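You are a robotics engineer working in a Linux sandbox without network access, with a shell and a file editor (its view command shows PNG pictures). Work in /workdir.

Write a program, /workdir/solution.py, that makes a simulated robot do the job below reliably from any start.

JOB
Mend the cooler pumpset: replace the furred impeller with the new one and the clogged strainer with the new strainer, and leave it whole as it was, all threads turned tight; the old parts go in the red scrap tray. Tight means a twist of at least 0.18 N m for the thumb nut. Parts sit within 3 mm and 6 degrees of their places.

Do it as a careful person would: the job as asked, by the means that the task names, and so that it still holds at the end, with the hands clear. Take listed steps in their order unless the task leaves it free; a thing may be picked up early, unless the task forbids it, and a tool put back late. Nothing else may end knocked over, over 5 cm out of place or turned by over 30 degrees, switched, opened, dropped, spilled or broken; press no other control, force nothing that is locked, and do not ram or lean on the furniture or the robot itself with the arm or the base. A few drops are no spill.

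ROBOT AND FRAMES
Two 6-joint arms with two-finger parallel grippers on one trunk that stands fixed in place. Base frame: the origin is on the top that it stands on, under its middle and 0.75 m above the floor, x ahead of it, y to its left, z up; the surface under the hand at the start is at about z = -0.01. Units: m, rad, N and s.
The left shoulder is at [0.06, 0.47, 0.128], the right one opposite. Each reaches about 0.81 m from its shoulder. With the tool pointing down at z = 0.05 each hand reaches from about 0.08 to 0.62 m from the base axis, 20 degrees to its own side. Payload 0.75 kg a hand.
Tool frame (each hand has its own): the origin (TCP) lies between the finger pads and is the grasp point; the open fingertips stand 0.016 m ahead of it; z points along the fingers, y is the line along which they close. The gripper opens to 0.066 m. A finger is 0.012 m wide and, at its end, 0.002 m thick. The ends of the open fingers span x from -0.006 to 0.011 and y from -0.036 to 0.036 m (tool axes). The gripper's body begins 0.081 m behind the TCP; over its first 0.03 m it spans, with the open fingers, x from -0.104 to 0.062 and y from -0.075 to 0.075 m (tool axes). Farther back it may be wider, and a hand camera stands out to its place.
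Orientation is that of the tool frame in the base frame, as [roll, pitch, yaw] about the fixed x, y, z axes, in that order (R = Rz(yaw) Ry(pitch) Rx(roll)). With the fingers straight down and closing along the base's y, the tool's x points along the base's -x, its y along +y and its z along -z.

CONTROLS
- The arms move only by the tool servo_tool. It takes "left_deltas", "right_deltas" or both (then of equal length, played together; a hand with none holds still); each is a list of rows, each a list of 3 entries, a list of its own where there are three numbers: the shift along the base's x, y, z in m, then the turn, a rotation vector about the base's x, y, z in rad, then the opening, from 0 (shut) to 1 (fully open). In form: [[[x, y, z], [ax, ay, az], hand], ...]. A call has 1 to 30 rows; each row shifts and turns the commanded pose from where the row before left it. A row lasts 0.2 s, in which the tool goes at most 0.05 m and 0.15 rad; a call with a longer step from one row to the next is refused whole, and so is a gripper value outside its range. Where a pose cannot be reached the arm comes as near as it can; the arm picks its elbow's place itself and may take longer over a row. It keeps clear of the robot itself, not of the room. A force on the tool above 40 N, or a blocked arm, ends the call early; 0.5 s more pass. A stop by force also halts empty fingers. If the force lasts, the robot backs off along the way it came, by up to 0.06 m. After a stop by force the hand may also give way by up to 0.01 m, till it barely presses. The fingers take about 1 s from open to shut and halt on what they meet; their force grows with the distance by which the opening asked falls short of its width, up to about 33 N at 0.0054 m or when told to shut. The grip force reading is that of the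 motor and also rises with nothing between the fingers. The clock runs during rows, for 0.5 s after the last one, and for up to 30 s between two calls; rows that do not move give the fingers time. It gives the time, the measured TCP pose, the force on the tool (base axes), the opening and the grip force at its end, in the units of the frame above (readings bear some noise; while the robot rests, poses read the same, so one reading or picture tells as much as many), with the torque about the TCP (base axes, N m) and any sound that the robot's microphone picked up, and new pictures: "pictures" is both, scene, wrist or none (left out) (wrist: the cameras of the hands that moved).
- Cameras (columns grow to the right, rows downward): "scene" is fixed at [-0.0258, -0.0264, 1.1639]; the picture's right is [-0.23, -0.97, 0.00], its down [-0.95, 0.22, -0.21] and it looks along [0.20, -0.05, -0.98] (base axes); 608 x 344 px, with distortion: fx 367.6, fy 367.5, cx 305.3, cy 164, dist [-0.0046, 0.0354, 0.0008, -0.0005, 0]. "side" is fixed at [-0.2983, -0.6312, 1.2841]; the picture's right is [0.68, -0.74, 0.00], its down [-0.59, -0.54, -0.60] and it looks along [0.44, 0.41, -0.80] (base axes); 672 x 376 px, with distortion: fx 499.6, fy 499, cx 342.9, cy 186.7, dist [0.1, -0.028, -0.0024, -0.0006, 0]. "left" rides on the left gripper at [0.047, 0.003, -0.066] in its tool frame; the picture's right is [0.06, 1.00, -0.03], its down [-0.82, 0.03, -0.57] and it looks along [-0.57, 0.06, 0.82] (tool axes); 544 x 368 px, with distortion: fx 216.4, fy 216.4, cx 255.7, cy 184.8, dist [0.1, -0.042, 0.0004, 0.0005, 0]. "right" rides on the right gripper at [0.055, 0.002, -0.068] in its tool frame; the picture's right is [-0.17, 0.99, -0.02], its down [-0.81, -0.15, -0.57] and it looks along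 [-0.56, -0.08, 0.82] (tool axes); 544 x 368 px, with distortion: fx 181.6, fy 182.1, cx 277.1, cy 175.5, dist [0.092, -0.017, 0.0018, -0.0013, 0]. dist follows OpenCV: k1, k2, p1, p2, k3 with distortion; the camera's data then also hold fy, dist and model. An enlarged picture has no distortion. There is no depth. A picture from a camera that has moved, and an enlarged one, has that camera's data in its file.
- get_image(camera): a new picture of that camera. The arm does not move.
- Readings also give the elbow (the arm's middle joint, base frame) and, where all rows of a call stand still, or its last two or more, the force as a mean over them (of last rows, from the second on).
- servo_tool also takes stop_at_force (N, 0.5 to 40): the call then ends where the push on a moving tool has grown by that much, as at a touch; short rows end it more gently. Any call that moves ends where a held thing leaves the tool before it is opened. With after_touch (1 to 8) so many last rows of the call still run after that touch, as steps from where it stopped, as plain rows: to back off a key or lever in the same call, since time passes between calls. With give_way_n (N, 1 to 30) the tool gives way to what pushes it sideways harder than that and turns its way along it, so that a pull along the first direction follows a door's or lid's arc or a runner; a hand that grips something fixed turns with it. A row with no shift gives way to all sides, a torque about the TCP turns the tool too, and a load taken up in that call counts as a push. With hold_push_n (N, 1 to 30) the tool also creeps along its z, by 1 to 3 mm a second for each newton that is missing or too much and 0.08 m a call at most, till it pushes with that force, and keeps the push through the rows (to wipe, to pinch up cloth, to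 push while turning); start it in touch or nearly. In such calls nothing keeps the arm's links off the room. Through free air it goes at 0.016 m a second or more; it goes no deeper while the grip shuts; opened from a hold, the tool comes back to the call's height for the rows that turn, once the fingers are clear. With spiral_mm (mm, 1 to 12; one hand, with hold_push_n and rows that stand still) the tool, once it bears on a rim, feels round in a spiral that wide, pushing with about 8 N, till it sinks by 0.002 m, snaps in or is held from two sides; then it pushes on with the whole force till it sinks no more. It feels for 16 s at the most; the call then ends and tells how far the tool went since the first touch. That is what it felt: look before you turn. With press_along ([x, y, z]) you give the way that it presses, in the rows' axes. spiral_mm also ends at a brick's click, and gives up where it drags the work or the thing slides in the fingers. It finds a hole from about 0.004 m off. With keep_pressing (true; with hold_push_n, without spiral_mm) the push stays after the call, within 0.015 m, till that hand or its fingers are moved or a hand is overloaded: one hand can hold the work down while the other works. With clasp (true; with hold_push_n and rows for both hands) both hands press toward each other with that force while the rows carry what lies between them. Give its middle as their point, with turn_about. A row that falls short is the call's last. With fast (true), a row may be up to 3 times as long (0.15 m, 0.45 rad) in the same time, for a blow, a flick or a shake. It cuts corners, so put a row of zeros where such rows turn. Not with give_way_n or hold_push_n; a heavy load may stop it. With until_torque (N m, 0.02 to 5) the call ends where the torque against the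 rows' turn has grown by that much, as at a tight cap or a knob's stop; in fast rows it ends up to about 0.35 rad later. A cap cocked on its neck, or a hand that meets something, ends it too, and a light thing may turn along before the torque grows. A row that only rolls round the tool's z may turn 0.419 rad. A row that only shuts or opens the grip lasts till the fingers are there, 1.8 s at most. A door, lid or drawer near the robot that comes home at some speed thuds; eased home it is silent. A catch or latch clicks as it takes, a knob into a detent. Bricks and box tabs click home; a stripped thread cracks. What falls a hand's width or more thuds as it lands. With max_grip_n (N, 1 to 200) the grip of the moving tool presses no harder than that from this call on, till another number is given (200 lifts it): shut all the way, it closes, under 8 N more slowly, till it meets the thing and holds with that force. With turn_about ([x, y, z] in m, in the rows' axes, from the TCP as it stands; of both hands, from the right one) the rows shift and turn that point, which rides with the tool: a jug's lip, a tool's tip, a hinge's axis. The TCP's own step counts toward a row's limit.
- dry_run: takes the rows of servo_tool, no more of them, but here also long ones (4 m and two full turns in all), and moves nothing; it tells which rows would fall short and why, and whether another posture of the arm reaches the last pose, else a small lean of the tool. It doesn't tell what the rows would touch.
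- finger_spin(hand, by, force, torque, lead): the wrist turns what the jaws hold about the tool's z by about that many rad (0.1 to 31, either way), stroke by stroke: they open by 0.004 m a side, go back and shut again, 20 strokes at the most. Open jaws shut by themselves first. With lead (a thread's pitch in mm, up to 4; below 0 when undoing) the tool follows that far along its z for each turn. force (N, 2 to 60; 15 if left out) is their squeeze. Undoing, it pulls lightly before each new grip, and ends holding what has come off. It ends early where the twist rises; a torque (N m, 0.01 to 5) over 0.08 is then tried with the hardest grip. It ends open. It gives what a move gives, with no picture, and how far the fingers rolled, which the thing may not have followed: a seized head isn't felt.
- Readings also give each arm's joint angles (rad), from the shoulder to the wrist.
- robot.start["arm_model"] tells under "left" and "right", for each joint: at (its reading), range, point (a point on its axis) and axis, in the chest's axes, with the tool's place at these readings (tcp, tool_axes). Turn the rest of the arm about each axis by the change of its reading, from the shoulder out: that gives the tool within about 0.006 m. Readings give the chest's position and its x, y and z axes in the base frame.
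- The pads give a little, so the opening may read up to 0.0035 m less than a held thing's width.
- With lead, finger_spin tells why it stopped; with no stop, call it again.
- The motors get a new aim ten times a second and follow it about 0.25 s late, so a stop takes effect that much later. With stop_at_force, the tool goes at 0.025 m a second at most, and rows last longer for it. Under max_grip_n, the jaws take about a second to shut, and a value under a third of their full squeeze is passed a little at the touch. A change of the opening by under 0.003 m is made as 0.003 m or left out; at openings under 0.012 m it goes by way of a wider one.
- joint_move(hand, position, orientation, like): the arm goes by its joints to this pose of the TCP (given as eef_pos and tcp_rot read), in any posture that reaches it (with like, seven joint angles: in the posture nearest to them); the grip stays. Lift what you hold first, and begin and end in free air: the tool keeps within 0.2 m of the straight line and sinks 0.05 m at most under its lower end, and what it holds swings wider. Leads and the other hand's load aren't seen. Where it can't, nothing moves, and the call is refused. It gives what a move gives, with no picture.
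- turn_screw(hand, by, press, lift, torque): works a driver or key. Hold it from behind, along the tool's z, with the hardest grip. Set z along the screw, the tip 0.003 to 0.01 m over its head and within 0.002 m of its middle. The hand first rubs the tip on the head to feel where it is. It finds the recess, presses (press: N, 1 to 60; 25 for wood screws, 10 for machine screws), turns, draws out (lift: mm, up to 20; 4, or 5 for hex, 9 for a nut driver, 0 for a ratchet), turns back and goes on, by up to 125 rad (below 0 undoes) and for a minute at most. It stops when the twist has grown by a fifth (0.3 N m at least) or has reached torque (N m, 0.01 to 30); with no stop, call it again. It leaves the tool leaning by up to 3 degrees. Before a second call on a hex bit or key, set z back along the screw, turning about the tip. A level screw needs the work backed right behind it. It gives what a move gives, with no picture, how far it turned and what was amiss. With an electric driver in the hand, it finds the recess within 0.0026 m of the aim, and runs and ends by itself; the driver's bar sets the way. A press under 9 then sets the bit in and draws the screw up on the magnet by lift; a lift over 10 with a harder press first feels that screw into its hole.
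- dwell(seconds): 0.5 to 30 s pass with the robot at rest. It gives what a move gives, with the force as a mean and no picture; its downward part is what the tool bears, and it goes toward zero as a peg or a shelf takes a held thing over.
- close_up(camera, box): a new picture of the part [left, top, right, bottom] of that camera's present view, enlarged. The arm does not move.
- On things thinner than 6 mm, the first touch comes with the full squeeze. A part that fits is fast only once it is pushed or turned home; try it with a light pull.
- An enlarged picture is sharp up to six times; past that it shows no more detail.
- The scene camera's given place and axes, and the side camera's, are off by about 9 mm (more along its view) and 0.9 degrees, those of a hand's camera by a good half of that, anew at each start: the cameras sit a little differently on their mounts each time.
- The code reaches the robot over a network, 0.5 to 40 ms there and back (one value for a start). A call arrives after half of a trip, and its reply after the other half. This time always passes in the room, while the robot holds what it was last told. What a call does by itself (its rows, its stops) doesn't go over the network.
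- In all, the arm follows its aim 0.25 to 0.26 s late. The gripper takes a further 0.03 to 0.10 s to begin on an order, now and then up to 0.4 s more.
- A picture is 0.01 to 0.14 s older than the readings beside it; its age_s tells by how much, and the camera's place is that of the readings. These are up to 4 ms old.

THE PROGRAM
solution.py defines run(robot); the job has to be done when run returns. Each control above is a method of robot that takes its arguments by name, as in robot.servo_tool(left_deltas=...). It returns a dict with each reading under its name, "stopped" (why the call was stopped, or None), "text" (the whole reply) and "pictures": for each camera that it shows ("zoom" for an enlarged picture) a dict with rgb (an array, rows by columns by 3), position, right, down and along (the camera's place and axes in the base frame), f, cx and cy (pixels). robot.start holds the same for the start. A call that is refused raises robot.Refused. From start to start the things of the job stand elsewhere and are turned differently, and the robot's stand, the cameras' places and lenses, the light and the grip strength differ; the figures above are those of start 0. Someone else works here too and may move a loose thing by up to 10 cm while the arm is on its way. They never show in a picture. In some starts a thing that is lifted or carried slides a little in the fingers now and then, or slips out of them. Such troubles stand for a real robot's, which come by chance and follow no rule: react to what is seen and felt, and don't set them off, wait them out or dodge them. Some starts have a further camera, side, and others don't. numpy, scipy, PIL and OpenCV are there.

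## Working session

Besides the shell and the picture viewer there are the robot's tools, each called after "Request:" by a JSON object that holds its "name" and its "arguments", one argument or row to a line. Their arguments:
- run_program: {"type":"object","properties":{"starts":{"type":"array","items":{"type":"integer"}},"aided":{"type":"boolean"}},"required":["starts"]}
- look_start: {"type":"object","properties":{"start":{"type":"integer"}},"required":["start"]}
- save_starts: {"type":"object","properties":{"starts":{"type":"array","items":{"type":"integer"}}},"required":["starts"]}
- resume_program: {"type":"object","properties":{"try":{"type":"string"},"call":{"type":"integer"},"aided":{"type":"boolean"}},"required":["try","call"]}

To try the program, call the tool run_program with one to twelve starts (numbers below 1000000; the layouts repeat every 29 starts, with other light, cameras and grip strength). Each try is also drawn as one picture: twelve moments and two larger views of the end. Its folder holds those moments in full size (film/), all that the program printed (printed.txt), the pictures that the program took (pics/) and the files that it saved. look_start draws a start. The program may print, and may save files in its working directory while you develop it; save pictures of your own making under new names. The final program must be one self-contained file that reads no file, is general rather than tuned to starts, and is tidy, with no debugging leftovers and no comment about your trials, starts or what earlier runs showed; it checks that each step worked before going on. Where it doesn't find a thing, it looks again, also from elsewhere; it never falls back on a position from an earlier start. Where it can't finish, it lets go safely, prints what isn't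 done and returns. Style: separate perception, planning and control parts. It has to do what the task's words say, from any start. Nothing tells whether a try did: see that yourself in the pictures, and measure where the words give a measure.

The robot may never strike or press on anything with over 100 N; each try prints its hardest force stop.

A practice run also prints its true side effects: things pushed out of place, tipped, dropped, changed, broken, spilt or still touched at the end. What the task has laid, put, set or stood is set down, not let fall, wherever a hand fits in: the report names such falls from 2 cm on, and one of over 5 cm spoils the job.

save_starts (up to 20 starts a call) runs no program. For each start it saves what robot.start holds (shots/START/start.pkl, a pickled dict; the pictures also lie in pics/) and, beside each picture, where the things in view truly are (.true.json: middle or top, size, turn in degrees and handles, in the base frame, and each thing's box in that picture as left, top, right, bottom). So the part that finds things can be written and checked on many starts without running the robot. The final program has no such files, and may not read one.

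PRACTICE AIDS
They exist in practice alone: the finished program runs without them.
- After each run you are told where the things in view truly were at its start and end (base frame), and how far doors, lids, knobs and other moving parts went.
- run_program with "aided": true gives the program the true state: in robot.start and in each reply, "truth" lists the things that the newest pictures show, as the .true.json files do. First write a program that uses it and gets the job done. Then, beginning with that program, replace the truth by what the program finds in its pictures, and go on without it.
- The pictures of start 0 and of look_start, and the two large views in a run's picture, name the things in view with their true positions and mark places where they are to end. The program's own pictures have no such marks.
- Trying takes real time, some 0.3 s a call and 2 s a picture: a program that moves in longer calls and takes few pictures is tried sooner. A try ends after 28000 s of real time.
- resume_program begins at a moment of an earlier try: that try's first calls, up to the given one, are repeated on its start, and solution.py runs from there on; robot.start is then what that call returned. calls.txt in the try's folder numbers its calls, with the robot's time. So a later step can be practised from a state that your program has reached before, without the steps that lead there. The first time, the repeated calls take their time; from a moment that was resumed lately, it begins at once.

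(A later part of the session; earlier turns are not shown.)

```bash
cd /workdir && cat src/h_job.py
```

```text
# ======================================================================================
# Control: what a hand does with a part
# ======================================================================================

END_OF_ROLL = 2.7
SNUG, FIRM, TIGHT = 0.17, 0.28, 0.36   # twists as the wrist reads them, friction included
SEATED = 1.8


class Worker:
    """One hand at work on the bench."""

    def __init__(self, hand, bench):
        self.hand, self.bench = hand, bench

    # ---- moving about

    def travel(self, target, without=None):
        hand = self.hand
        load = apply(hand.hold, hand.held.bounds) if hand.held else None
        obstacles = Obstacles(self.bench.heights(without or hand.held))
        hand.glide(*plan_route(hand.model, hand.tool, target, obstacles, load))

    def stand_back(self):
        if length(self.hand.error(self.hand.rest)[:3]) > 0.03:
            self.travel(self.hand.rest)

    def withdraw(self):
        """Get clear after a mishap; what is loose in the fingers stays in them."""
        hand = self.hand
        hand.relax()
        if hand.held is None or hand.held.mounted:
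            hand.grip(hand.width + 0.008 * (hand.opening == 0))
        if hand.tool[2, 3] < hand.rest[2, 3] - 0.05:
            hand.glide(up(0.04) @ hand.tool, pace=0.008)

    def prepare(self):
        hand = self.hand
        hand.glide(up(max(0.0, 0.3 - hand.tool[2, 3])) @ hand.tool, hand.rest)
        hand.grip(0.04)
        for turn in (0.0, 0.8, -0.8, 1.6, -1.6, 2.4):
            hand.roll(turn)
            if hand.calibrate():
                return
        raise Trouble(f"the {hand.side} camera does not show its fingers")

    # ---- looking

    def watch_pump(self, part=None, frame=None, reach=0.0):
        """Find the pump anew, and return the view, which also shows a part that is at this frame."""
        hand, stack = self.hand, self.bench.stack(part)
        points = apply(hand.pump, corners(32, 60, 0, 25) * self.bench.scale * MM)
        view = hand.view(np.vstack([points, apply(frame, part.bounds)]) if part else points, reach / 2)
        view.obstacles = [(part.shape, frame)] if part else []
        fit = refine(view, stack, hand.pump, 5, spread=(0.005,) * 3 + (0.02,) * 3)
        if reach or fit.support < 0.5:
            wide = reach > 0.02
            guesses = [up(height * MM) @ hand.pump @ spin(yaw * DEG)
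                       for height in (range(-18, 19, 6) if wide else (-5, 0, 5))
                       for yaw in (range(-9, 10, 3) if wide else (-2, 0, 2))]
            spread = (0.02,) * 3 + (0.08 if wide else 0.03,) * 3
            fit = max(fit, search(view, stack, guesses, max(reach, 0.012), spread, 8 if wide else 3), key=Fit.score)
        if fit.score() < 0.35:
            raise Trouble("the pump is not where it should be")
        hand.pump = fit.frame
        view.obstacles = [(stack, hand.pump), (casing_shade(self.bench.scale), hand.pump)]
        return view

    def meet_pump(self):
        """Find the pump with this hand's camera."""
        hand, bench = self.hand, self.bench
        hand.pump = bench.pump
        hand.grip(0.066)
        self.travel(viewpoint(hand.model, apply(hand.pump, [0, 0, 0.06 * bench.scale + 0.055])))
        self.watch_pump(reach=0.07)
        hand.glide(viewpoint(hand.model, apply(hand.pump, [0, 0, 0.06 * bench.scale + 0.04])))
        self.watch_pump(reach=0.015)

    def gauge_scale(self):
        """The pump's true scale, from two views with the camera on opposite sides."""
        hand, eyes, rays = self.hand, [], []
        for roll in (-1.4, 1.4):
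            hand.roll(roll)
            eyes.append(self.watch_pump(reach=0.012).camera[:3, 3])
            rays.append(hand.pump[:3, 3] - eyes[-1])
        base, spread = eyes[1] - eyes[0], rays[0] - rays[1]
        return self.bench.scale * np.clip(base @ spread / (spread @ spread), 0.96, 1.04)

    def watch_mounted(self, part, rises=(0.0,), reach=0.0):
        """Measure how high a part sits on the pump."""
        hand = self.hand
        view = self.watch_pump(part, hand.pump @ part.seat(part.rise + rises[-1]), reach)
        spread = (0.001, 0.001, 0.005, 0.04, 0.04, 0.1)
        fit = max((refine(view, part.shape, hand.pump @ part.seat(part.rise + rise), 6, spread=spread)
                   for rise in rises), key=Fit.score)
        if fit.support < 0.4:
            raise Trouble(f"the {part.name} is not seen on the pump")
        part.rise = offset(hand.pump @ part.seat(), fit.frame)[2] / part.unit
        return fit.frame

    def watch_held(self, view=None):
        """Measure how the part lies in the fingers."""
        hand, part = self.hand, self.hand.held
        frame = hand.tool @ hand.hold
        view = view or hand.view(apply(frame, part.bounds))
        spread = (0.003, 0.003, 0.003, 0.04, 0.04, 0.04)
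        fit = refine(view, part.shape, frame, 6, spread=spread)
        if fit.support < 0.55:
            guesses = [hand.tool @ up(depth * MM) @ pitch(tilt * DEG) @ hand.hold
                       for depth in (-4, 0, 4, 8) for tilt in range(-18, 19, 6)]
            fit = max(fit, search(view, part.shape, guesses, 0.008, spread), key=Fit.score)
        if fit.support < 0.35:
            raise Trouble(f"the {part.name} is not seen in the fingers")
        hand.hold = inverse(hand.tool) @ fit.frame

    def watch_over_pump(self, seat, reach=0.0):
        """Measure how far the held part is from a seat on the pump."""
        hand = self.hand
        self.watch_held(self.watch_pump(hand.held, hand.tool @ hand.hold, reach))
        return offset(hand.pump @ seat, hand.tool @ hand.hold)

    def watch_loose(self, part, frame, reach):
        """Measure where a part rests on the table."""
        view, to_map = self.hand.view(apply(frame, part.bounds), reach), self.hand.mapped(np.eye(4))
        view.obstacles = [(self.bench.stack(), inverse(to_map) @ self.bench.pump)]
        ground, tilt = part.resting(to_map @ frame)
        ground = inverse(to_map) @ ground
        prior = frame if tilt else pose(frame[:3, 3], ground[:3, :3])
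        fit = refine(view, part.shape, frame, 6, prior, LYING if tilt % 180 else UPRIGHT)
        if fit.support < 0.6:
            grounds = [up(height * MM) @ ground for height in (-9, 0, 9)]
            fit = max(fit, find_resting(view, part, grounds, reach), key=Fit.score)
        if fit.score() < 0.4:
            raise Trouble(f"the {part.name} is not where it was")
        part.frame = to_map @ fit.frame
        return fit.frame

    # ---- taking

    def open_for(self, part):
        self.hand.grip(part.kind.grip * part.unit + (0.009 if part.kind is NUT and part.mounted else 0.014))

    def close_on(self, part, frame, force=200):
        hand = self.hand
        hand.relax()
        hand.grip(0, force)
        if abs(hand.width + 0.001 - part.kind.grip * part.unit) > 0.004:
            raise Trouble(f"the fingers missed the {part.name}")
        hand.held, hand.hold = part, inverse(hand.tool) @ frame

    def pick_up(self, part, grasp):
        hand = self.hand
        frame = hand.expect(part.frame)
        self.open_for(part)
        self.travel(up(0.065) @ frame @ grasp, part)
        seen = self.watch_loose(part, frame, 0.03)
        if length(gap(frame, seen)[:3]) > 0.03 or length(gap(frame, seen)[3:]) > 0.3:
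            raise Trouble(f"the {part.name} has been moved")
        hand.settle(up(0.026) @ seen @ grasp, tolerance(1.5, 3, 1.5, 2), tries=3)
        seen = self.watch_loose(part, seen, 0.008)
        hand.settle(seen @ grasp, tolerance(1, 1.2, 1, 2))
        self.close_on(part, seen)
        hand.glide(up(0.02) @ hand.tool, pace=0.01)
        part.frame = None
        self.watch_held()

    def go_over(self, part, grasp):
        """Bring the open fingers to just above a part on the pump."""
        hand = self.hand
        self.open_for(part)
        self.travel(up(0.045) @ hand.pump @ part.seat(part.rise) @ grasp, part)
        self.watch_mounted(part, (3.0, 0.0), 0.015)
        hand.settle(up(0.025) @ hand.pump @ part.seat(part.rise) @ grasp, tolerance(1.5, 3, 1.5, 2), tries=3)
        frame = self.watch_mounted(part)
        hand.settle(up(0.023) @ frame @ grasp, tolerance(1.8, 6, 2, 3), tries=3)
        return frame

    def take_off(self, part, grasp):
        hand = self.hand
        frame = self.go_over(part, grasp)
        hand.settle(frame @ grasp, tolerance(0.9, 1.2, 1, 2))
        self.close_on(part, frame)
        self.draw_off(part)

    def draw_off(self, part):
        hand = self.hand
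        way = max(part.kind.entry - part.kind.seat - part.rise, 0) * part.unit + 0.004
        way = hand.feed(up(way) @ hand.tool, 0.005, step=0.003, push=8.0)
        for _ in range(4):
            way = hand.heave(way) if way > 0.002 else way
            if way < 0.002:
                break
            hand.relax()
        else:
            raise Trouble(f"the {part.name} does not come off")
        part.mounted, part.rise = False, 0.0
        hand.glide(up(0.012) @ hand.tool, pace=0.01)
        self.watch_held()

    # ---- putting down

    def let_go(self):
        hand = self.hand
        hand.relax()
        self.open_for(hand.held)
        hand.glide(up(0.032) @ hand.tool, pace=0.008)

    def set_down(self, place):
        hand, part, tray = self.hand, self.hand.held, self.bench.tray
        frame = place.frame
        if place.where == "tray":
            local = inverse(tray.frame) @ frame
            for height in (0.11, 0.07, 0.07, 0.07):
                self.travel(up(height) @ hand.expect(tray.frame @ local) @ inverse(hand.hold))
                if tray.follow(TopView(hand.overview(), TRAY_RIM)) < 0.012 and height < 0.1:
                    break
            frame = tray.frame @ local
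        self.travel(up(0.04) @ hand.expect(frame) @ inverse(hand.hold))
        self.watch_held()
        goal = hand.expect(frame) @ inverse(hand.hold)
        hand.glide(up(0.03) @ goal, up(0.016) @ goal, pace=0.01)
        if hand.feed(up(-0.016) @ goal, 0.005, push=4.0) < 0.001:
            raise Trouble(f"nothing bears the {part.name}")
        frame = hand.tool @ hand.hold
        part.frame = hand.mapped(frame)
        self.let_go()
        self.watch_loose(part, frame, 0.012)

    def fit_on(self, place):
        """Put the held part on its shaft or studs."""
        hand, part = self.hand, self.hand.held
        seat = inverse(self.bench.pump) @ place.frame
        entry = (part.kind.entry - part.kind.seat) * part.unit

        def above(height, aside=(0, 0)):
            return hand.pump @ pose([*aside, height]) @ seat @ inverse(hand.hold)

        self.travel(above(entry + 0.028))
        self.watch_over_pump(seat, 0.015)
        limits = tolerance(0.6, 2.0, 1.2, 0.6 if part.kind.ears else 2.5)
        for attempt in range(14):
            aside = 0.0003 * np.sqrt(max(attempt - 2, 0)) * np.array([np.cos(2.4 * attempt), np.sin(2.4 * attempt)])
            hand.glide(above(entry + 0.009), pace=0.008)
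            self.watch_over_pump(seat)
            hand.settle(above(entry + 0.004, aside), limits, hand.hold[:3, 3])
            self.watch_over_pump(seat)
            hand.feed(above(entry - 0.005, aside), 0.0035, hand.hold[:3, 3], steer=True, push=8.0)
            if self.watch_over_pump(seat)[2] < entry - 0.003:
                break
        else:
            raise Trouble(f"the {part.name} does not go on")
        part.mounted = True
        hand.feed(up(-entry - 0.004) @ hand.tool, 0.005, push=6.0)
        part.rise = self.watch_over_pump(seat)[2] / part.unit
        if part.kind is IMPELLER or (part.kind.ears and part.rise > SEATED):
            hand.heave(-part.rise * part.unit - 0.012, most=33.0 if part.kind is IMPELLER else 15.0)
            hand.relax()
            part.rise = self.watch_over_pump(seat)[2] / part.unit
        self.let_go()
        self.watch_mounted(part, (-part.rise, 0.0))

    # ---- threads

    def nut_grasp(self, nut, roll):
        """The grasp of a nut on the pump with the wrist at this angle."""
        grasp = grasp_of(nut, 0.0)
        return grasp @ spin(roll - self.hand.model.solve(self.hand.pump @ nut.seat(nut.rise) @ grasp)[5])

    def grip_nut(self, nut, roll, force):
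        hand = self.hand
        self.open_for(nut)
        hand.roll(roll)
        frame = hand.pump @ nut.seat(nut.rise)
        hand.settle(frame @ self.nut_grasp(nut, roll), tolerance(0.8, 2, 1, 9), tries=4)
        self.close_on(nut, frame, force)

    def unscrew(self, nut):
        hand = self.hand
        self.go_over(nut, self.nut_grasp(nut, END_OF_ROLL))
        for _ in range(16):
            self.grip_nut(nut, END_OF_ROLL, 200 if nut.rise < 0.6 else 16)
            start = hand.tool[2, 3]
            hand.roll(-END_OF_ROLL)
            nut.rise += 0.8 * THREAD_PITCH
            if nut.rise > 0.7 * THREAD_LENGTH:
                hand.feed(up(0.009) @ hand.tool, 0.005, step=0.003, push=8.0)
                if hand.tool[2, 3] > start + 0.004:
                    rise = self.watch_over_pump(nut.seat())[2] / nut.unit
                    if rise > THREAD_LENGTH + 2.5:
                        nut.rise = rise
                        hand.grip(0)
                        return self.draw_off(nut)
                hand.relax()
            self.watch_mounted(nut)
        raise Trouble(f"the {nut.name} does not come off its thread")

    def screw_down(self, nut):
        """Turn a nut down; says whether it came tight on its seat."""
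        hand, tight = self.hand, False
        self.go_over(nut, self.nut_grasp(nut, -END_OF_ROLL))
        for _ in range(14):
            starting = nut.rise > 0.7 * THREAD_LENGTH
            self.grip_nut(nut, -END_OF_ROLL, 12 if starting else 200)
            if starting:
                hand.feed(up(-0.008) @ hand.tool, 0.0015, step=0.001)
            tight = self.wind(2 * END_OF_ROLL if nut.rise > 3.0 else 0.3)
            nut.rise -= 0.5 * THREAD_PITCH
            self.watch_mounted(nut)
            if tight:
                break
        self.let_go()
        return tight and nut.rise < SEATED + 0.7

    def wind(self, stride):
        """Turn the held nut by one stroke, feeling its twist after each stride; says whether it is tight."""
        hand, firm = self.hand, 0
        while hand.command[5] < END_OF_ROLL - 0.1:
            aim = hand.angles[5] + hand.wound[5] + (0.06 if hand.effort[5] > SNUG else stride)
            if hand.roll(min(aim, END_OF_ROLL), rest=2):
                raise Trouble(f"the {hand.side} hand was stopped in its turn")
            firm += hand.effort[5] > FIRM
            if firm > (1 if hand.effort[5] > TIGHT else 6):
                return True
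        return False


# ======================================================================================
# The job
# ======================================================================================

class Job:
    def __init__(self, robot):
        self.mishaps = (Trouble, robot.Refused)
        self.bench = Bench(robot)
        self.hands = [Hand(robot, "left"), Hand(robot, "right")]
        self.workers = {hand: Worker(hand, self.bench) for hand in self.hands}

    def steps(self):
        return [("look over the bench", self.look_over),
                ("take off the right nut", self.remove_nut, "right nut"),
                ("take off the left nut", self.remove_nut, "left nut"),
                ("scrap the clogged strainer", self.move, "clogged strainer", "tray"),
                ("take off the cover", self.move, "cover", "table"),
                ("scrap the furred impeller", self.move, "furred impeller", "tray"),
                ("fit the new impeller", self.move, "new impeller", "pump"),
                ("put the cover back", self.move, "cover", "pump"),
                ("fit the new strainer", self.move, "new strainer", "pump"),
                ("put the right nut on", self.move, "right nut", "pump"),
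                ("turn the right nut tight", self.fasten_nut, "right nut"),
                ("put the left nut on", self.move, "left nut", "pump"),
                ("turn the left nut tight", self.fasten_nut, "left nut"),
                ("stand back", self.survey)]

    def survey(self):
        for worker in self.workers.values():
            worker.stand_back()
        self.bench.survey()

    def nearest_hand(self, frame):
        return min(self.hands, key=lambda hand: length(hand.model.wrist(hand.expect(frame) @ DOWN)))

    def find(self, name, spot):
        """Look for a thing from above and, failing that, with the hands' cameras."""
        if spot(self.bench.scene):
            return
        for hand in reversed(self.hands):
            found = False
            for tool in lookouts(hand, Obstacles(self.bench.heights())):
                self.workers[hand].travel(tool)
                found = spot(hand)
                if found:
                    break
            self.survey()
            if found or spot(self.bench.scene):
                return
        raise Trouble(f"the {name} is nowhere to be seen")

    def look_over(self):
        bench = self.bench
        for worker in self.workers.values():
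            worker.prepare()
        bench.survey()
        self.find("pump", bench.spot_pump)
        first = self.nearest_hand(bench.pump)
        for hand in sorted(self.hands, key=lambda hand: hand is not first):
            worker = self.workers[hand]
            worker.meet_pump()
            if hand is first:
                bench.scale = worker.gauge_scale()
                bench.parts = pumpset(bench.scale)
                worker.watch_pump(reach=0.012)
            worker.stand_back()
        shift = pose((np.mean([hand.pump[:3, 3] for hand in self.hands], axis=0) - bench.pump[:3, 3]) * [1, 1, 0])
        bench.scene.correction, bench.pump = shift @ bench.scene.correction, shift @ bench.pump
        bench.pump[2, 3] = TABLE + RIM_HEIGHT * MM * bench.scale
        for hand in self.hands:
            hand.register(hand.pump, bench.pump)
        bench.survey()
        self.find("scrap tray", bench.spot_tray)
        for part in bench.parts.values():
            if not part.mounted:
                self.find(part.name, lambda eye: bench.spot_part(eye, part))

    def places(self, part, where, hands):
        bench = self.bench
        if where == "pump":
            count = part.kind.symmetry or 12
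            turns = [0.0] if part.kind is COVER else np.arange(count) * 2 * np.pi / count
            return [Place(bench.pump @ part.seat() @ spin(turn), "pump") for turn in turns]
        if where == "tray":
            others = [disc for other in bench.parts.values() if other is not part and bench.in_tray(other)
                      for disc in other.discs(inverse(bench.tray.frame) @ other.frame)]
            return tray_places(bench.tray, part, others)
        free = bench.seen & (bench.heights() == 0) & (distance_from(bench.pump[:3, 3]) > 0.11)
        return parking_places(free, part, (bench.pump @ part.seat())[:3, 3], hands)

    def park(self, hand):
        """Stand what a hand holds on the table."""
        part = hand.held
        targets = self.places(part, "table", [hand])
        carry = plan_delivery(hand, part, inverse(hand.hold), targets, Obstacles(self.bench.heights(part)))
        if not carry.hand:
            raise Trouble(f"no place for the {part.name} is within reach")
        self.workers[hand].set_down(carry.target)

    def remove_nut(self, name):
        nut = self.bench.parts[name]
        if nut.mounted:
            self.survey()
            hand = self.nearest_hand(self.bench.pump @ nut.seat())
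            self.workers[hand].unscrew(nut)
            self.park(hand)

    def fasten_nut(self, name):
        nut = self.bench.parts[name]
        self.move(name, "pump")
        hand = self.nearest_hand(self.bench.pump @ nut.seat())
        for other in self.hands:
            if other is not hand:
                self.workers[other].stand_back()
        if not self.workers[hand].screw_down(nut):
            self.remove_nut(name)
            raise Trouble(f"the {name} did not run down its thread")

    def plan(self, part, where):
        bench = self.bench
        source = Place(bench.pump @ part.seat(part.rise), "pump") if part.mounted else Place(part.frame, "table")
        obstacles = Obstacles(bench.heights(part))
        targets = self.places(part, where, [self.nearest_hand(source.frame)])
        direct = plan_carry(self.hands, part, source, targets, obstacles)
        if direct.cost > 12:
            relay = plan_carry(self.hands, part, source, self.places(part, "table", self.hands), obstacles)
            direct = relay if relay.cost + 8 < direct.cost else direct
        if not direct.hand:
            raise Trouble(f"the {part.name} is out of reach")
        return direct

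    def is_at(self, part, where):
        if where == "pump":
            return part.mounted and (part.kind is NUT or part.rise < SEATED)
        return not part.mounted and (where == "table" or self.bench.in_tray(part))

    def move(self, name, where):
        part = self.bench.parts[name]
        for _ in range(4):
            if where != "tray" and self.is_at(part, where):
                return
            self.survey()
            if not part.mounted:
                self.find(name, lambda eye: self.bench.spot_part(eye, part))
            if self.is_at(part, where):
                return
            carry = self.plan(part, where)
            worker = self.workers[carry.hand]
            (worker.take_off if part.mounted else worker.pick_up)(part, carry.grasp)
            (worker.fit_on if carry.target.where == "pump" else worker.set_down)(carry.target)
        raise Trouble(f"the {name} can't be brought to the {where}")

    def recover(self):
        """Empty the hands and stand back."""
        for hand, worker in self.workers.items():
            worker.withdraw()
            if hand.held:
                self.park(hand)
            worker.stand_back()

    def attempt(self, text, action, *arguments):
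        """Do a step, trying again after a mishap; says whether it got done."""
        for _ in range(6):
            try:
                action(*arguments)
                return True
            except self.mishaps as trouble:
                print(f"Trying to {text}: {trouble}.")
            for _ in range(3):
                try:
                    self.recover()
                    break
                except self.mishaps as trouble:
                    print(f"Trying to get clear: {trouble}.")
        return False


def run(robot):
    job = Job(robot)
    steps = job.steps()
    while steps and job.attempt(*steps[0]):
        steps.pop(0)
    print("Not done: " + "; ".join(step[0] for step in steps) + "." if steps else "The pumpset is mended.")
```

```bash
cd /workdir && cat src/a_geometry.py src/b_shape.py src/c_parts.py
```

```text
from typing import Callable, NamedTuple

import cv2
import numpy as np
from scipy import ndimage
from scipy.spatial.transform import Rotation

MM = 0.001
DEG = np.pi / 180


class Trouble(Exception):
    """A step did not work out."""


# ======================================================================================
# Geometry: poses are 4x4 matrices
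# ======================================================================================

def rot(vector):
    return cv2.Rodrigues(np.array(vector, float))[0]


def rotvec(matrix):
    return Rotation.from_matrix(matrix).as_rotvec()


def pose(place=(0, 0, 0), axes=None):
    result = np.eye(4)
    result[:3, 3] = place
    if axes is not None:
        result[:3, :3] = axes
    return result


def spin(angle):
    return pose(axes=rot([0, 0, angle]))


def pitch(angle):
    return pose(axes=rot([0, angle, 0]))


def up(height):
    return pose([0, 0, height])


def inverse(frame):
    return pose(-frame[:3, :3].T @ frame[:3, 3], frame[:3, :3].T)


def apply(frame, points):
    return np.asarray(points, float) @ frame[:3, :3].T + frame[:3, 3]


def gap(start, end):
    """Shift and rotation vector, in the outer frame's axes, that lead from start to end."""
    return np.r_[end[:3, 3] - start[:3, 3], rotvec(end[:3, :3] @ start[:3, :3].T)]


def nudged(frame, step):
    """The pose that lies one gap() further on."""
    return pose(frame[:3, 3] + step[:3], rot(step[3:6]) @ frame[:3, :3])


def offset(reference, frame):
    """Shift and rotation vector of a pose in the reference's own axes."""
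    return gap(np.eye(4), inverse(reference) @ frame)


def yaw_of(frame):
    return np.arctan2(frame[1, 0], frame[0, 0])


def tilt_of(frame):
    return np.arccos(np.clip(frame[2, 2], -1, 1))


def wrap(angle, period=2 * np.pi):
    return (angle + period / 2) % period - period / 2


def length(vector):
    return float(np.linalg.norm(vector))


def corners(half_x, half_y, low, high):
    return np.array([[x, y, z] for x in (-half_x, half_x) for y in (-half_y, half_y) for z in (low, high)], float)


DOWN = pose(axes=np.diag([-1.0, 1.0, -1.0]))


# ======================================================================================
# Perception: shapes
# ======================================================================================

class Shape:
    """Upright cylinders and boxes (in mm) with sample points along their edges."""

    def __init__(self, scale=1.0):
        self.unit = scale * MM
        self.step = 1.6
        self.samples = np.zeros((0, 8))   # point, tangent, radius of an outline, side of the solid
        self.cylinders = []
        self.boxes = []

    def _add(self, points, tangents, radius=0.0, side=0.0):
        rows = np.zeros((len(points), 8))
        rows[:, :3], rows[:, 3:6], rows[:, 6], rows[:, 7] = points, tangents, radius, side
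        self.samples = np.vstack([self.samples, rows])

    def line(self, start, end, radius=0.0, side=0.0):
        start, end = np.array(start, float), np.array(end, float)
        count = max(1, int(length(end - start) / self.step + 0.37))
        share = (np.arange(count)[:, None] + 0.5) / count
        self._add(start + share * (end - start), (end - start) / length(end - start), radius, side)

    def ring(self, radius, z, y=0.0, side=0.0):
        count = max(16, int(2 * np.pi * radius / self.step))
        angle = (np.arange(count) + 0.5) * 2 * np.pi / count
        cos, sin, zero = np.cos(angle), np.sin(angle), np.zeros(count)
        self._add(np.c_[radius * cos, y + radius * sin, z + zero], np.c_[-sin, cos, zero], side=side)

    def cylinder(self, radius, low, high, y=0.0, edges="top foot wall", bore=0.0):
        self.cylinders.append((y, radius, low, high, bore))
        if bore:
            self.ring(bore, high, y, side=1)
        if "top" in edges:
            self.ring(radius, high, y, side=-1)
        if "foot" in edges:
            self.ring(radius, low, y, side=1)
        if "wall" in edges:
            for sign in (-1, 1):
                self.line([0, y, low], [0, y, high], radius=sign * radius)

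    def box(self, half_x, half_y, low, high, y=0.0):
        self.boxes.append((np.array([-half_x, y - half_y, low]), np.array([half_x, y + half_y, high])))
        rim = [(half_x, y + half_y), (-half_x, y + half_y), (-half_x, y - half_y), (half_x, y - half_y)]
        for z, side in ((high, -1), (low, 1)):
            for k in range(4):
                self.line([*rim[k - 1], z], [*rim[k], z], side=side)

    def edges(self, eye):
        """Edge points (m), their tangents and whether an eye at that place sees them."""
        points, radius = self.samples[:, :3].copy(), self.samples[:, 6]
        toward = eye[:2] / self.unit - points[:, :2]
        distance = np.maximum(np.linalg.norm(toward, axis=1), 1e-6)
        angle = np.arctan2(toward[:, 1], toward[:, 0])
        angle += np.sign(radius) * np.arccos(np.minimum(np.abs(radius) / distance, 1))
        points[:, :2] += np.abs(radius)[:, None] * np.c_[np.cos(angle), np.sin(angle)]
        probes = points + 0.3 * self.samples[:, 7:8] * [0, 0, 1]
        points *= self.unit
        buried = self.blocks(probes * self.unit, probes * self.unit + 1e-6)
        seen = (distance > 1.05 * np.abs(radius)) & ~buried & ~self.blocks(points, eye)
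        return points, self.samples[:, 3:6], seen

    def blocks(self, points, eye, grow=-0.15):
        """Whether the solids, grown by so many mm, cut the lines from the points to the eye."""
        start = points / self.unit
        ray = eye / self.unit - start
        ray = np.where(np.abs(ray) < 1e-9, 1e-9, ray)
        hit = np.zeros(len(start), bool)
        square = ray[:, 0] ** 2 + ray[:, 1] ** 2
        for y, radius, low, high, bore in self.cylinders:
            middle = -(start[:, 0] * ray[:, 0] + (start[:, 1] - y) * ray[:, 1]) / square
            excess = middle ** 2 - (start[:, 0] ** 2 + (start[:, 1] - y) ** 2) / square
            half = np.sqrt(np.maximum(excess + (radius + grow) ** 2 / square, 0))
            hollow = np.sqrt(np.maximum(excess + (bore - grow) ** 2 / square, 0)) if bore else 0
            ends = (np.array([[low - grow], [high + grow]]) - start[:, 2]) / ray[:, 2]
            enter = np.maximum(np.maximum(middle - half, ends.min(0)), 0)
            leave = np.minimum(np.minimum(middle + half, ends.max(0)), 1)
            hit |= (enter < leave) & ((enter < middle - hollow) | (leave > middle + hollow))
        for low, high in self.boxes:
            ends = np.array([(low - grow - start) / ray, (high + grow - start) / ray])
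            hit |= np.maximum(ends.min(0).max(1), 0) < np.minimum(ends.max(0).min(1), 1)
        return hit


# Measures in mm of a pumpset whose studs stand 100 mm apart. The pump's frame lies on the
# shaft, level with the casing's rim, with y through the studs; a part's lies in its underside.
STUD_Y = 50.0
STUD_TOP = 19.8
SHAFT_TOP = 2.6
RIM_HEIGHT = 127.5
THREAD_PITCH = 0.95
THREAD_LENGTH = 6.0


def add_body(shape):
    shape.cylinder(31.6, -16.5, 0, edges="top wall", bore=25.8)
    shape.cylinder(31.6, -20.8, -16.5, edges="foot wall")
    shape.cylinder(3.95, -16.5, 1.1, edges="top")
    for y in (-STUD_Y, STUD_Y):
        shape.box(9.15, 14.6, -6.8, 0, y=np.sign(y) * 44.6)
        shape.cylinder(2.9, 0, 18.0, y, edges="foot wall")
        shape.cylinder(1.85, 18.0, STUD_TOP, y, edges="top")
    fine, shape.step = shape.step, 3.0
    shape.cylinder(13.8, -55, -20.8, edges="wall")
    shape.cylinder(32.0, -60, -55, edges="")
    shape.cylinder(35.0, -95.2, -60, edges="foot wall")
    shape.cylinder(45.2, -115.3, -95.2)
    shape.box(57.9, 81.9, -RIM_HEIGHT, -115.3)
    shape.step = fine


def add_plate(shape, low, high):
    shape.cylinder(31.7, low, high)
    shape.box(7.65, STUD_Y, low, high)
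    for y in (-STUD_Y, STUD_Y):
        shape.cylinder(10.1, low, high, y)
        shape.ring(3.4, high, y, side=1)


def add_cover(shape, y, z):
    add_plate(shape, z, z + 4.3)
    shape.cylinder(16.35, z + 4.3, z + 17.7, y, bore=12.25)


def add_strainer(shape, y, z):
    add_plate(shape, z, z + 3.6)
    shape.cylinder(26.0, z + 3.6, z + 32.9, y, edges="top wall")


def add_nut(shape, y, z):
    shape.cylinder(7.0, z, z + 33.0, y, edges="foot wall")
    shape.cylinder(12.2, z + 33.0, z + 46.3, y)
    shape.ring(3.8, z, y)


def add_impeller(shape, y, z):
    shape.cylinder(23.15, z, z + 2.5, y, edges="top foot")
    shape.cylinder(8.2, z + 2.5, z + 13.0, y, edges="")
    shape.cylinder(8.2, z + 13.0, z + 29.4, y, edges="top wall", bore=4.0)
    for vane in range(6):
        for side in (-1.0, 1.0):
            ends = [[side - 3.5, 9, 13.0], [side - 3.0, 22, 13.0]]
            shape.line(*apply(pose([0, y, z]) @ spin((60 * vane + 2) * DEG), ends))


class Kind(NamedTuple):
    build: Callable
    symmetry: int    # how often it repeats in a turn; 0 if it is round
    radius: float    # of its body
    ears: bool
    height: float
    grip: float      # diameter of the cylinder that the fingers take
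    shoulder: float  # height that the fingertips stay above
    seat: float      # height of its underside on the pump
    entry: float     # height at which it meets its studs or its shaft
    tilts: tuple     # in degrees, with which it may rest on the table


NUT = Kind(add_nut, 0, 12.2, False, 46.3, 24.4, 25.5, 7.75, STUD_TOP, (0, 81, 180))
STRAINER = Kind(add_strainer, 2, 31.7, True, 32.9, 52.0, 10.0, 4.25, STUD_TOP, (0,))
COVER = Kind(add_cover, 2, 31.7, True, 17.7, 32.7, 3.8, 0.0, STUD_TOP, (0,))
IMPELLER = Kind(add_impeller, 6, 23.2, False, 29.4, 16.4, 12.5, -16.4, SHAFT_TOP, (0, 90))

# Colours as weights for brightness, red less green and green less blue, against the table.
BLUE = (0.0, -1.0, -1.0)
ORANGE = (0.0, 1.0, 0.3)
YELLOWISH = (0.0, 0.3, 1.0)
WHITE = (1.0, 0.0, 0.0)


class Part:
    """One part of the pumpset, and where it is."""

    def __init__(self, name, kind, colour, scale, y=0.0, mounted=True):
        self.name, self.kind, self.colour, self.y = name, kind, colour, y
        self.unit = scale * MM
        self.shape = Shape(scale)
        self.shape.step = 1.6 if kind.ears else 1.0
        kind.build(self.shape, 0.0, 0.0)
        self.extent = self.unit * (STUD_Y + 10.1 if kind.ears else kind.radius)
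        self.bounds = corners(kind.radius * self.unit, self.extent, 0, kind.height * self.unit)
        self.mounted = mounted
        self.rise = 0.0     # above its seat, while it is on the pump
        self.frame = None   # where it was last seen, while it is loose

    def seat(self, rise=0.0):
        """Its place in the pump's frame."""
        return pose(self.unit * np.array([0, self.y, self.kind.seat + rise]))

    def middle(self, frame):
        return apply(frame, [0, 0, self.kind.height * self.unit / 2])

    def lowest(self, frame):
        return apply(frame, self.shape.samples[:, :3] * self.unit)[:, 2].min()

    def posture(self, tilt):
        """Its frame when it rests, tilted by so many degrees, with its middle over the origin."""
        frame = pitch(tilt * DEG) @ up(-self.kind.height * self.unit / 2)
        return up(-self.lowest(frame)) @ frame

    def resting(self, frame):
        """The upright frame under its middle, and the tilt with which it rests."""
        tilt = min(self.kind.tilts, key=lambda tilt: abs(tilt * DEG - tilt_of(frame)))
        heading = np.arctan2(frame[1, 2], frame[0, 2]) if tilt % 180 else yaw_of(frame @ pitch(-tilt * DEG))
        return pose([*self.middle(frame)[:2], self.lowest(frame)]) @ spin(heading), tilt

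    def discs(self, frame):
        """Middles and radii of the discs that make up its footprint."""
        discs = [(0, 0, self.kind.radius), (0, self.kind.height, self.kind.grip / 2)]
        discs += [(y, 0, 10.1) for y in (-50, -38, 38, 50) if self.kind.ears]
        return [(apply(frame, [0, y * self.unit, z * self.unit]), radius * self.unit) for y, z, radius in discs]


def pump_shape(scale, parts):
    shape = Shape(scale)
    add_body(shape)
    for part in parts:
        part.kind.build(shape, part.y, part.kind.seat + part.rise)
    return shape


def casing_shade(scale):
    """The dark gap inside the casing's wall, in which an impeller's rim can't be made out."""
    shape = Shape(scale)
    shape.cylinder(31.6, -20, 0, edges="", bore=21.5)
    return shape


def pumpset(scale):
    parts = [Part("furred impeller", IMPELLER, YELLOWISH, scale),
             Part("cover", COVER, WHITE, scale),
             Part("clogged strainer", STRAINER, YELLOWISH, scale),
             Part("right nut", NUT, YELLOWISH, scale, y=-STUD_Y),
             Part("left nut", NUT, YELLOWISH, scale, y=STUD_Y),
             Part("new impeller", IMPELLER, ORANGE, scale, mounted=False),
             Part("new strainer", STRAINER, BLUE, scale, mounted=False)]
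    return {part.name: part for part in parts}


def finger_points(side, width, points):
    """Points given from a finger's inner face (mm), in the tool's frame (mm)."""
    return (np.array(points, float) + [0, width / MM / 2, 0]) * [1, side, 1]


def finger_shape(width):
    shape = Shape()
    shape.step = 0.7
    for side in (-1, 1):
        for ends in ([(8.6, 0, 16), (-1.3, -0.1, 15.9)], [(-1.3, -0.1, 15.9), (-18.1, 4.65, -30)],
                     [(8.6, 1.45, 16), (15.65, 17.5, -20)]):
            shape.line(*finger_points(side, width, ends))
    return shape


FINGER_OUTLINE = [(8.6, 0, 16), (8.6, 1.5, 16), (16.6, 19.8, -25), (19, 80, -24), (-25, 80, -48),
                  (-25, 6.5, -48), (-1.3, 0, 16)]
```

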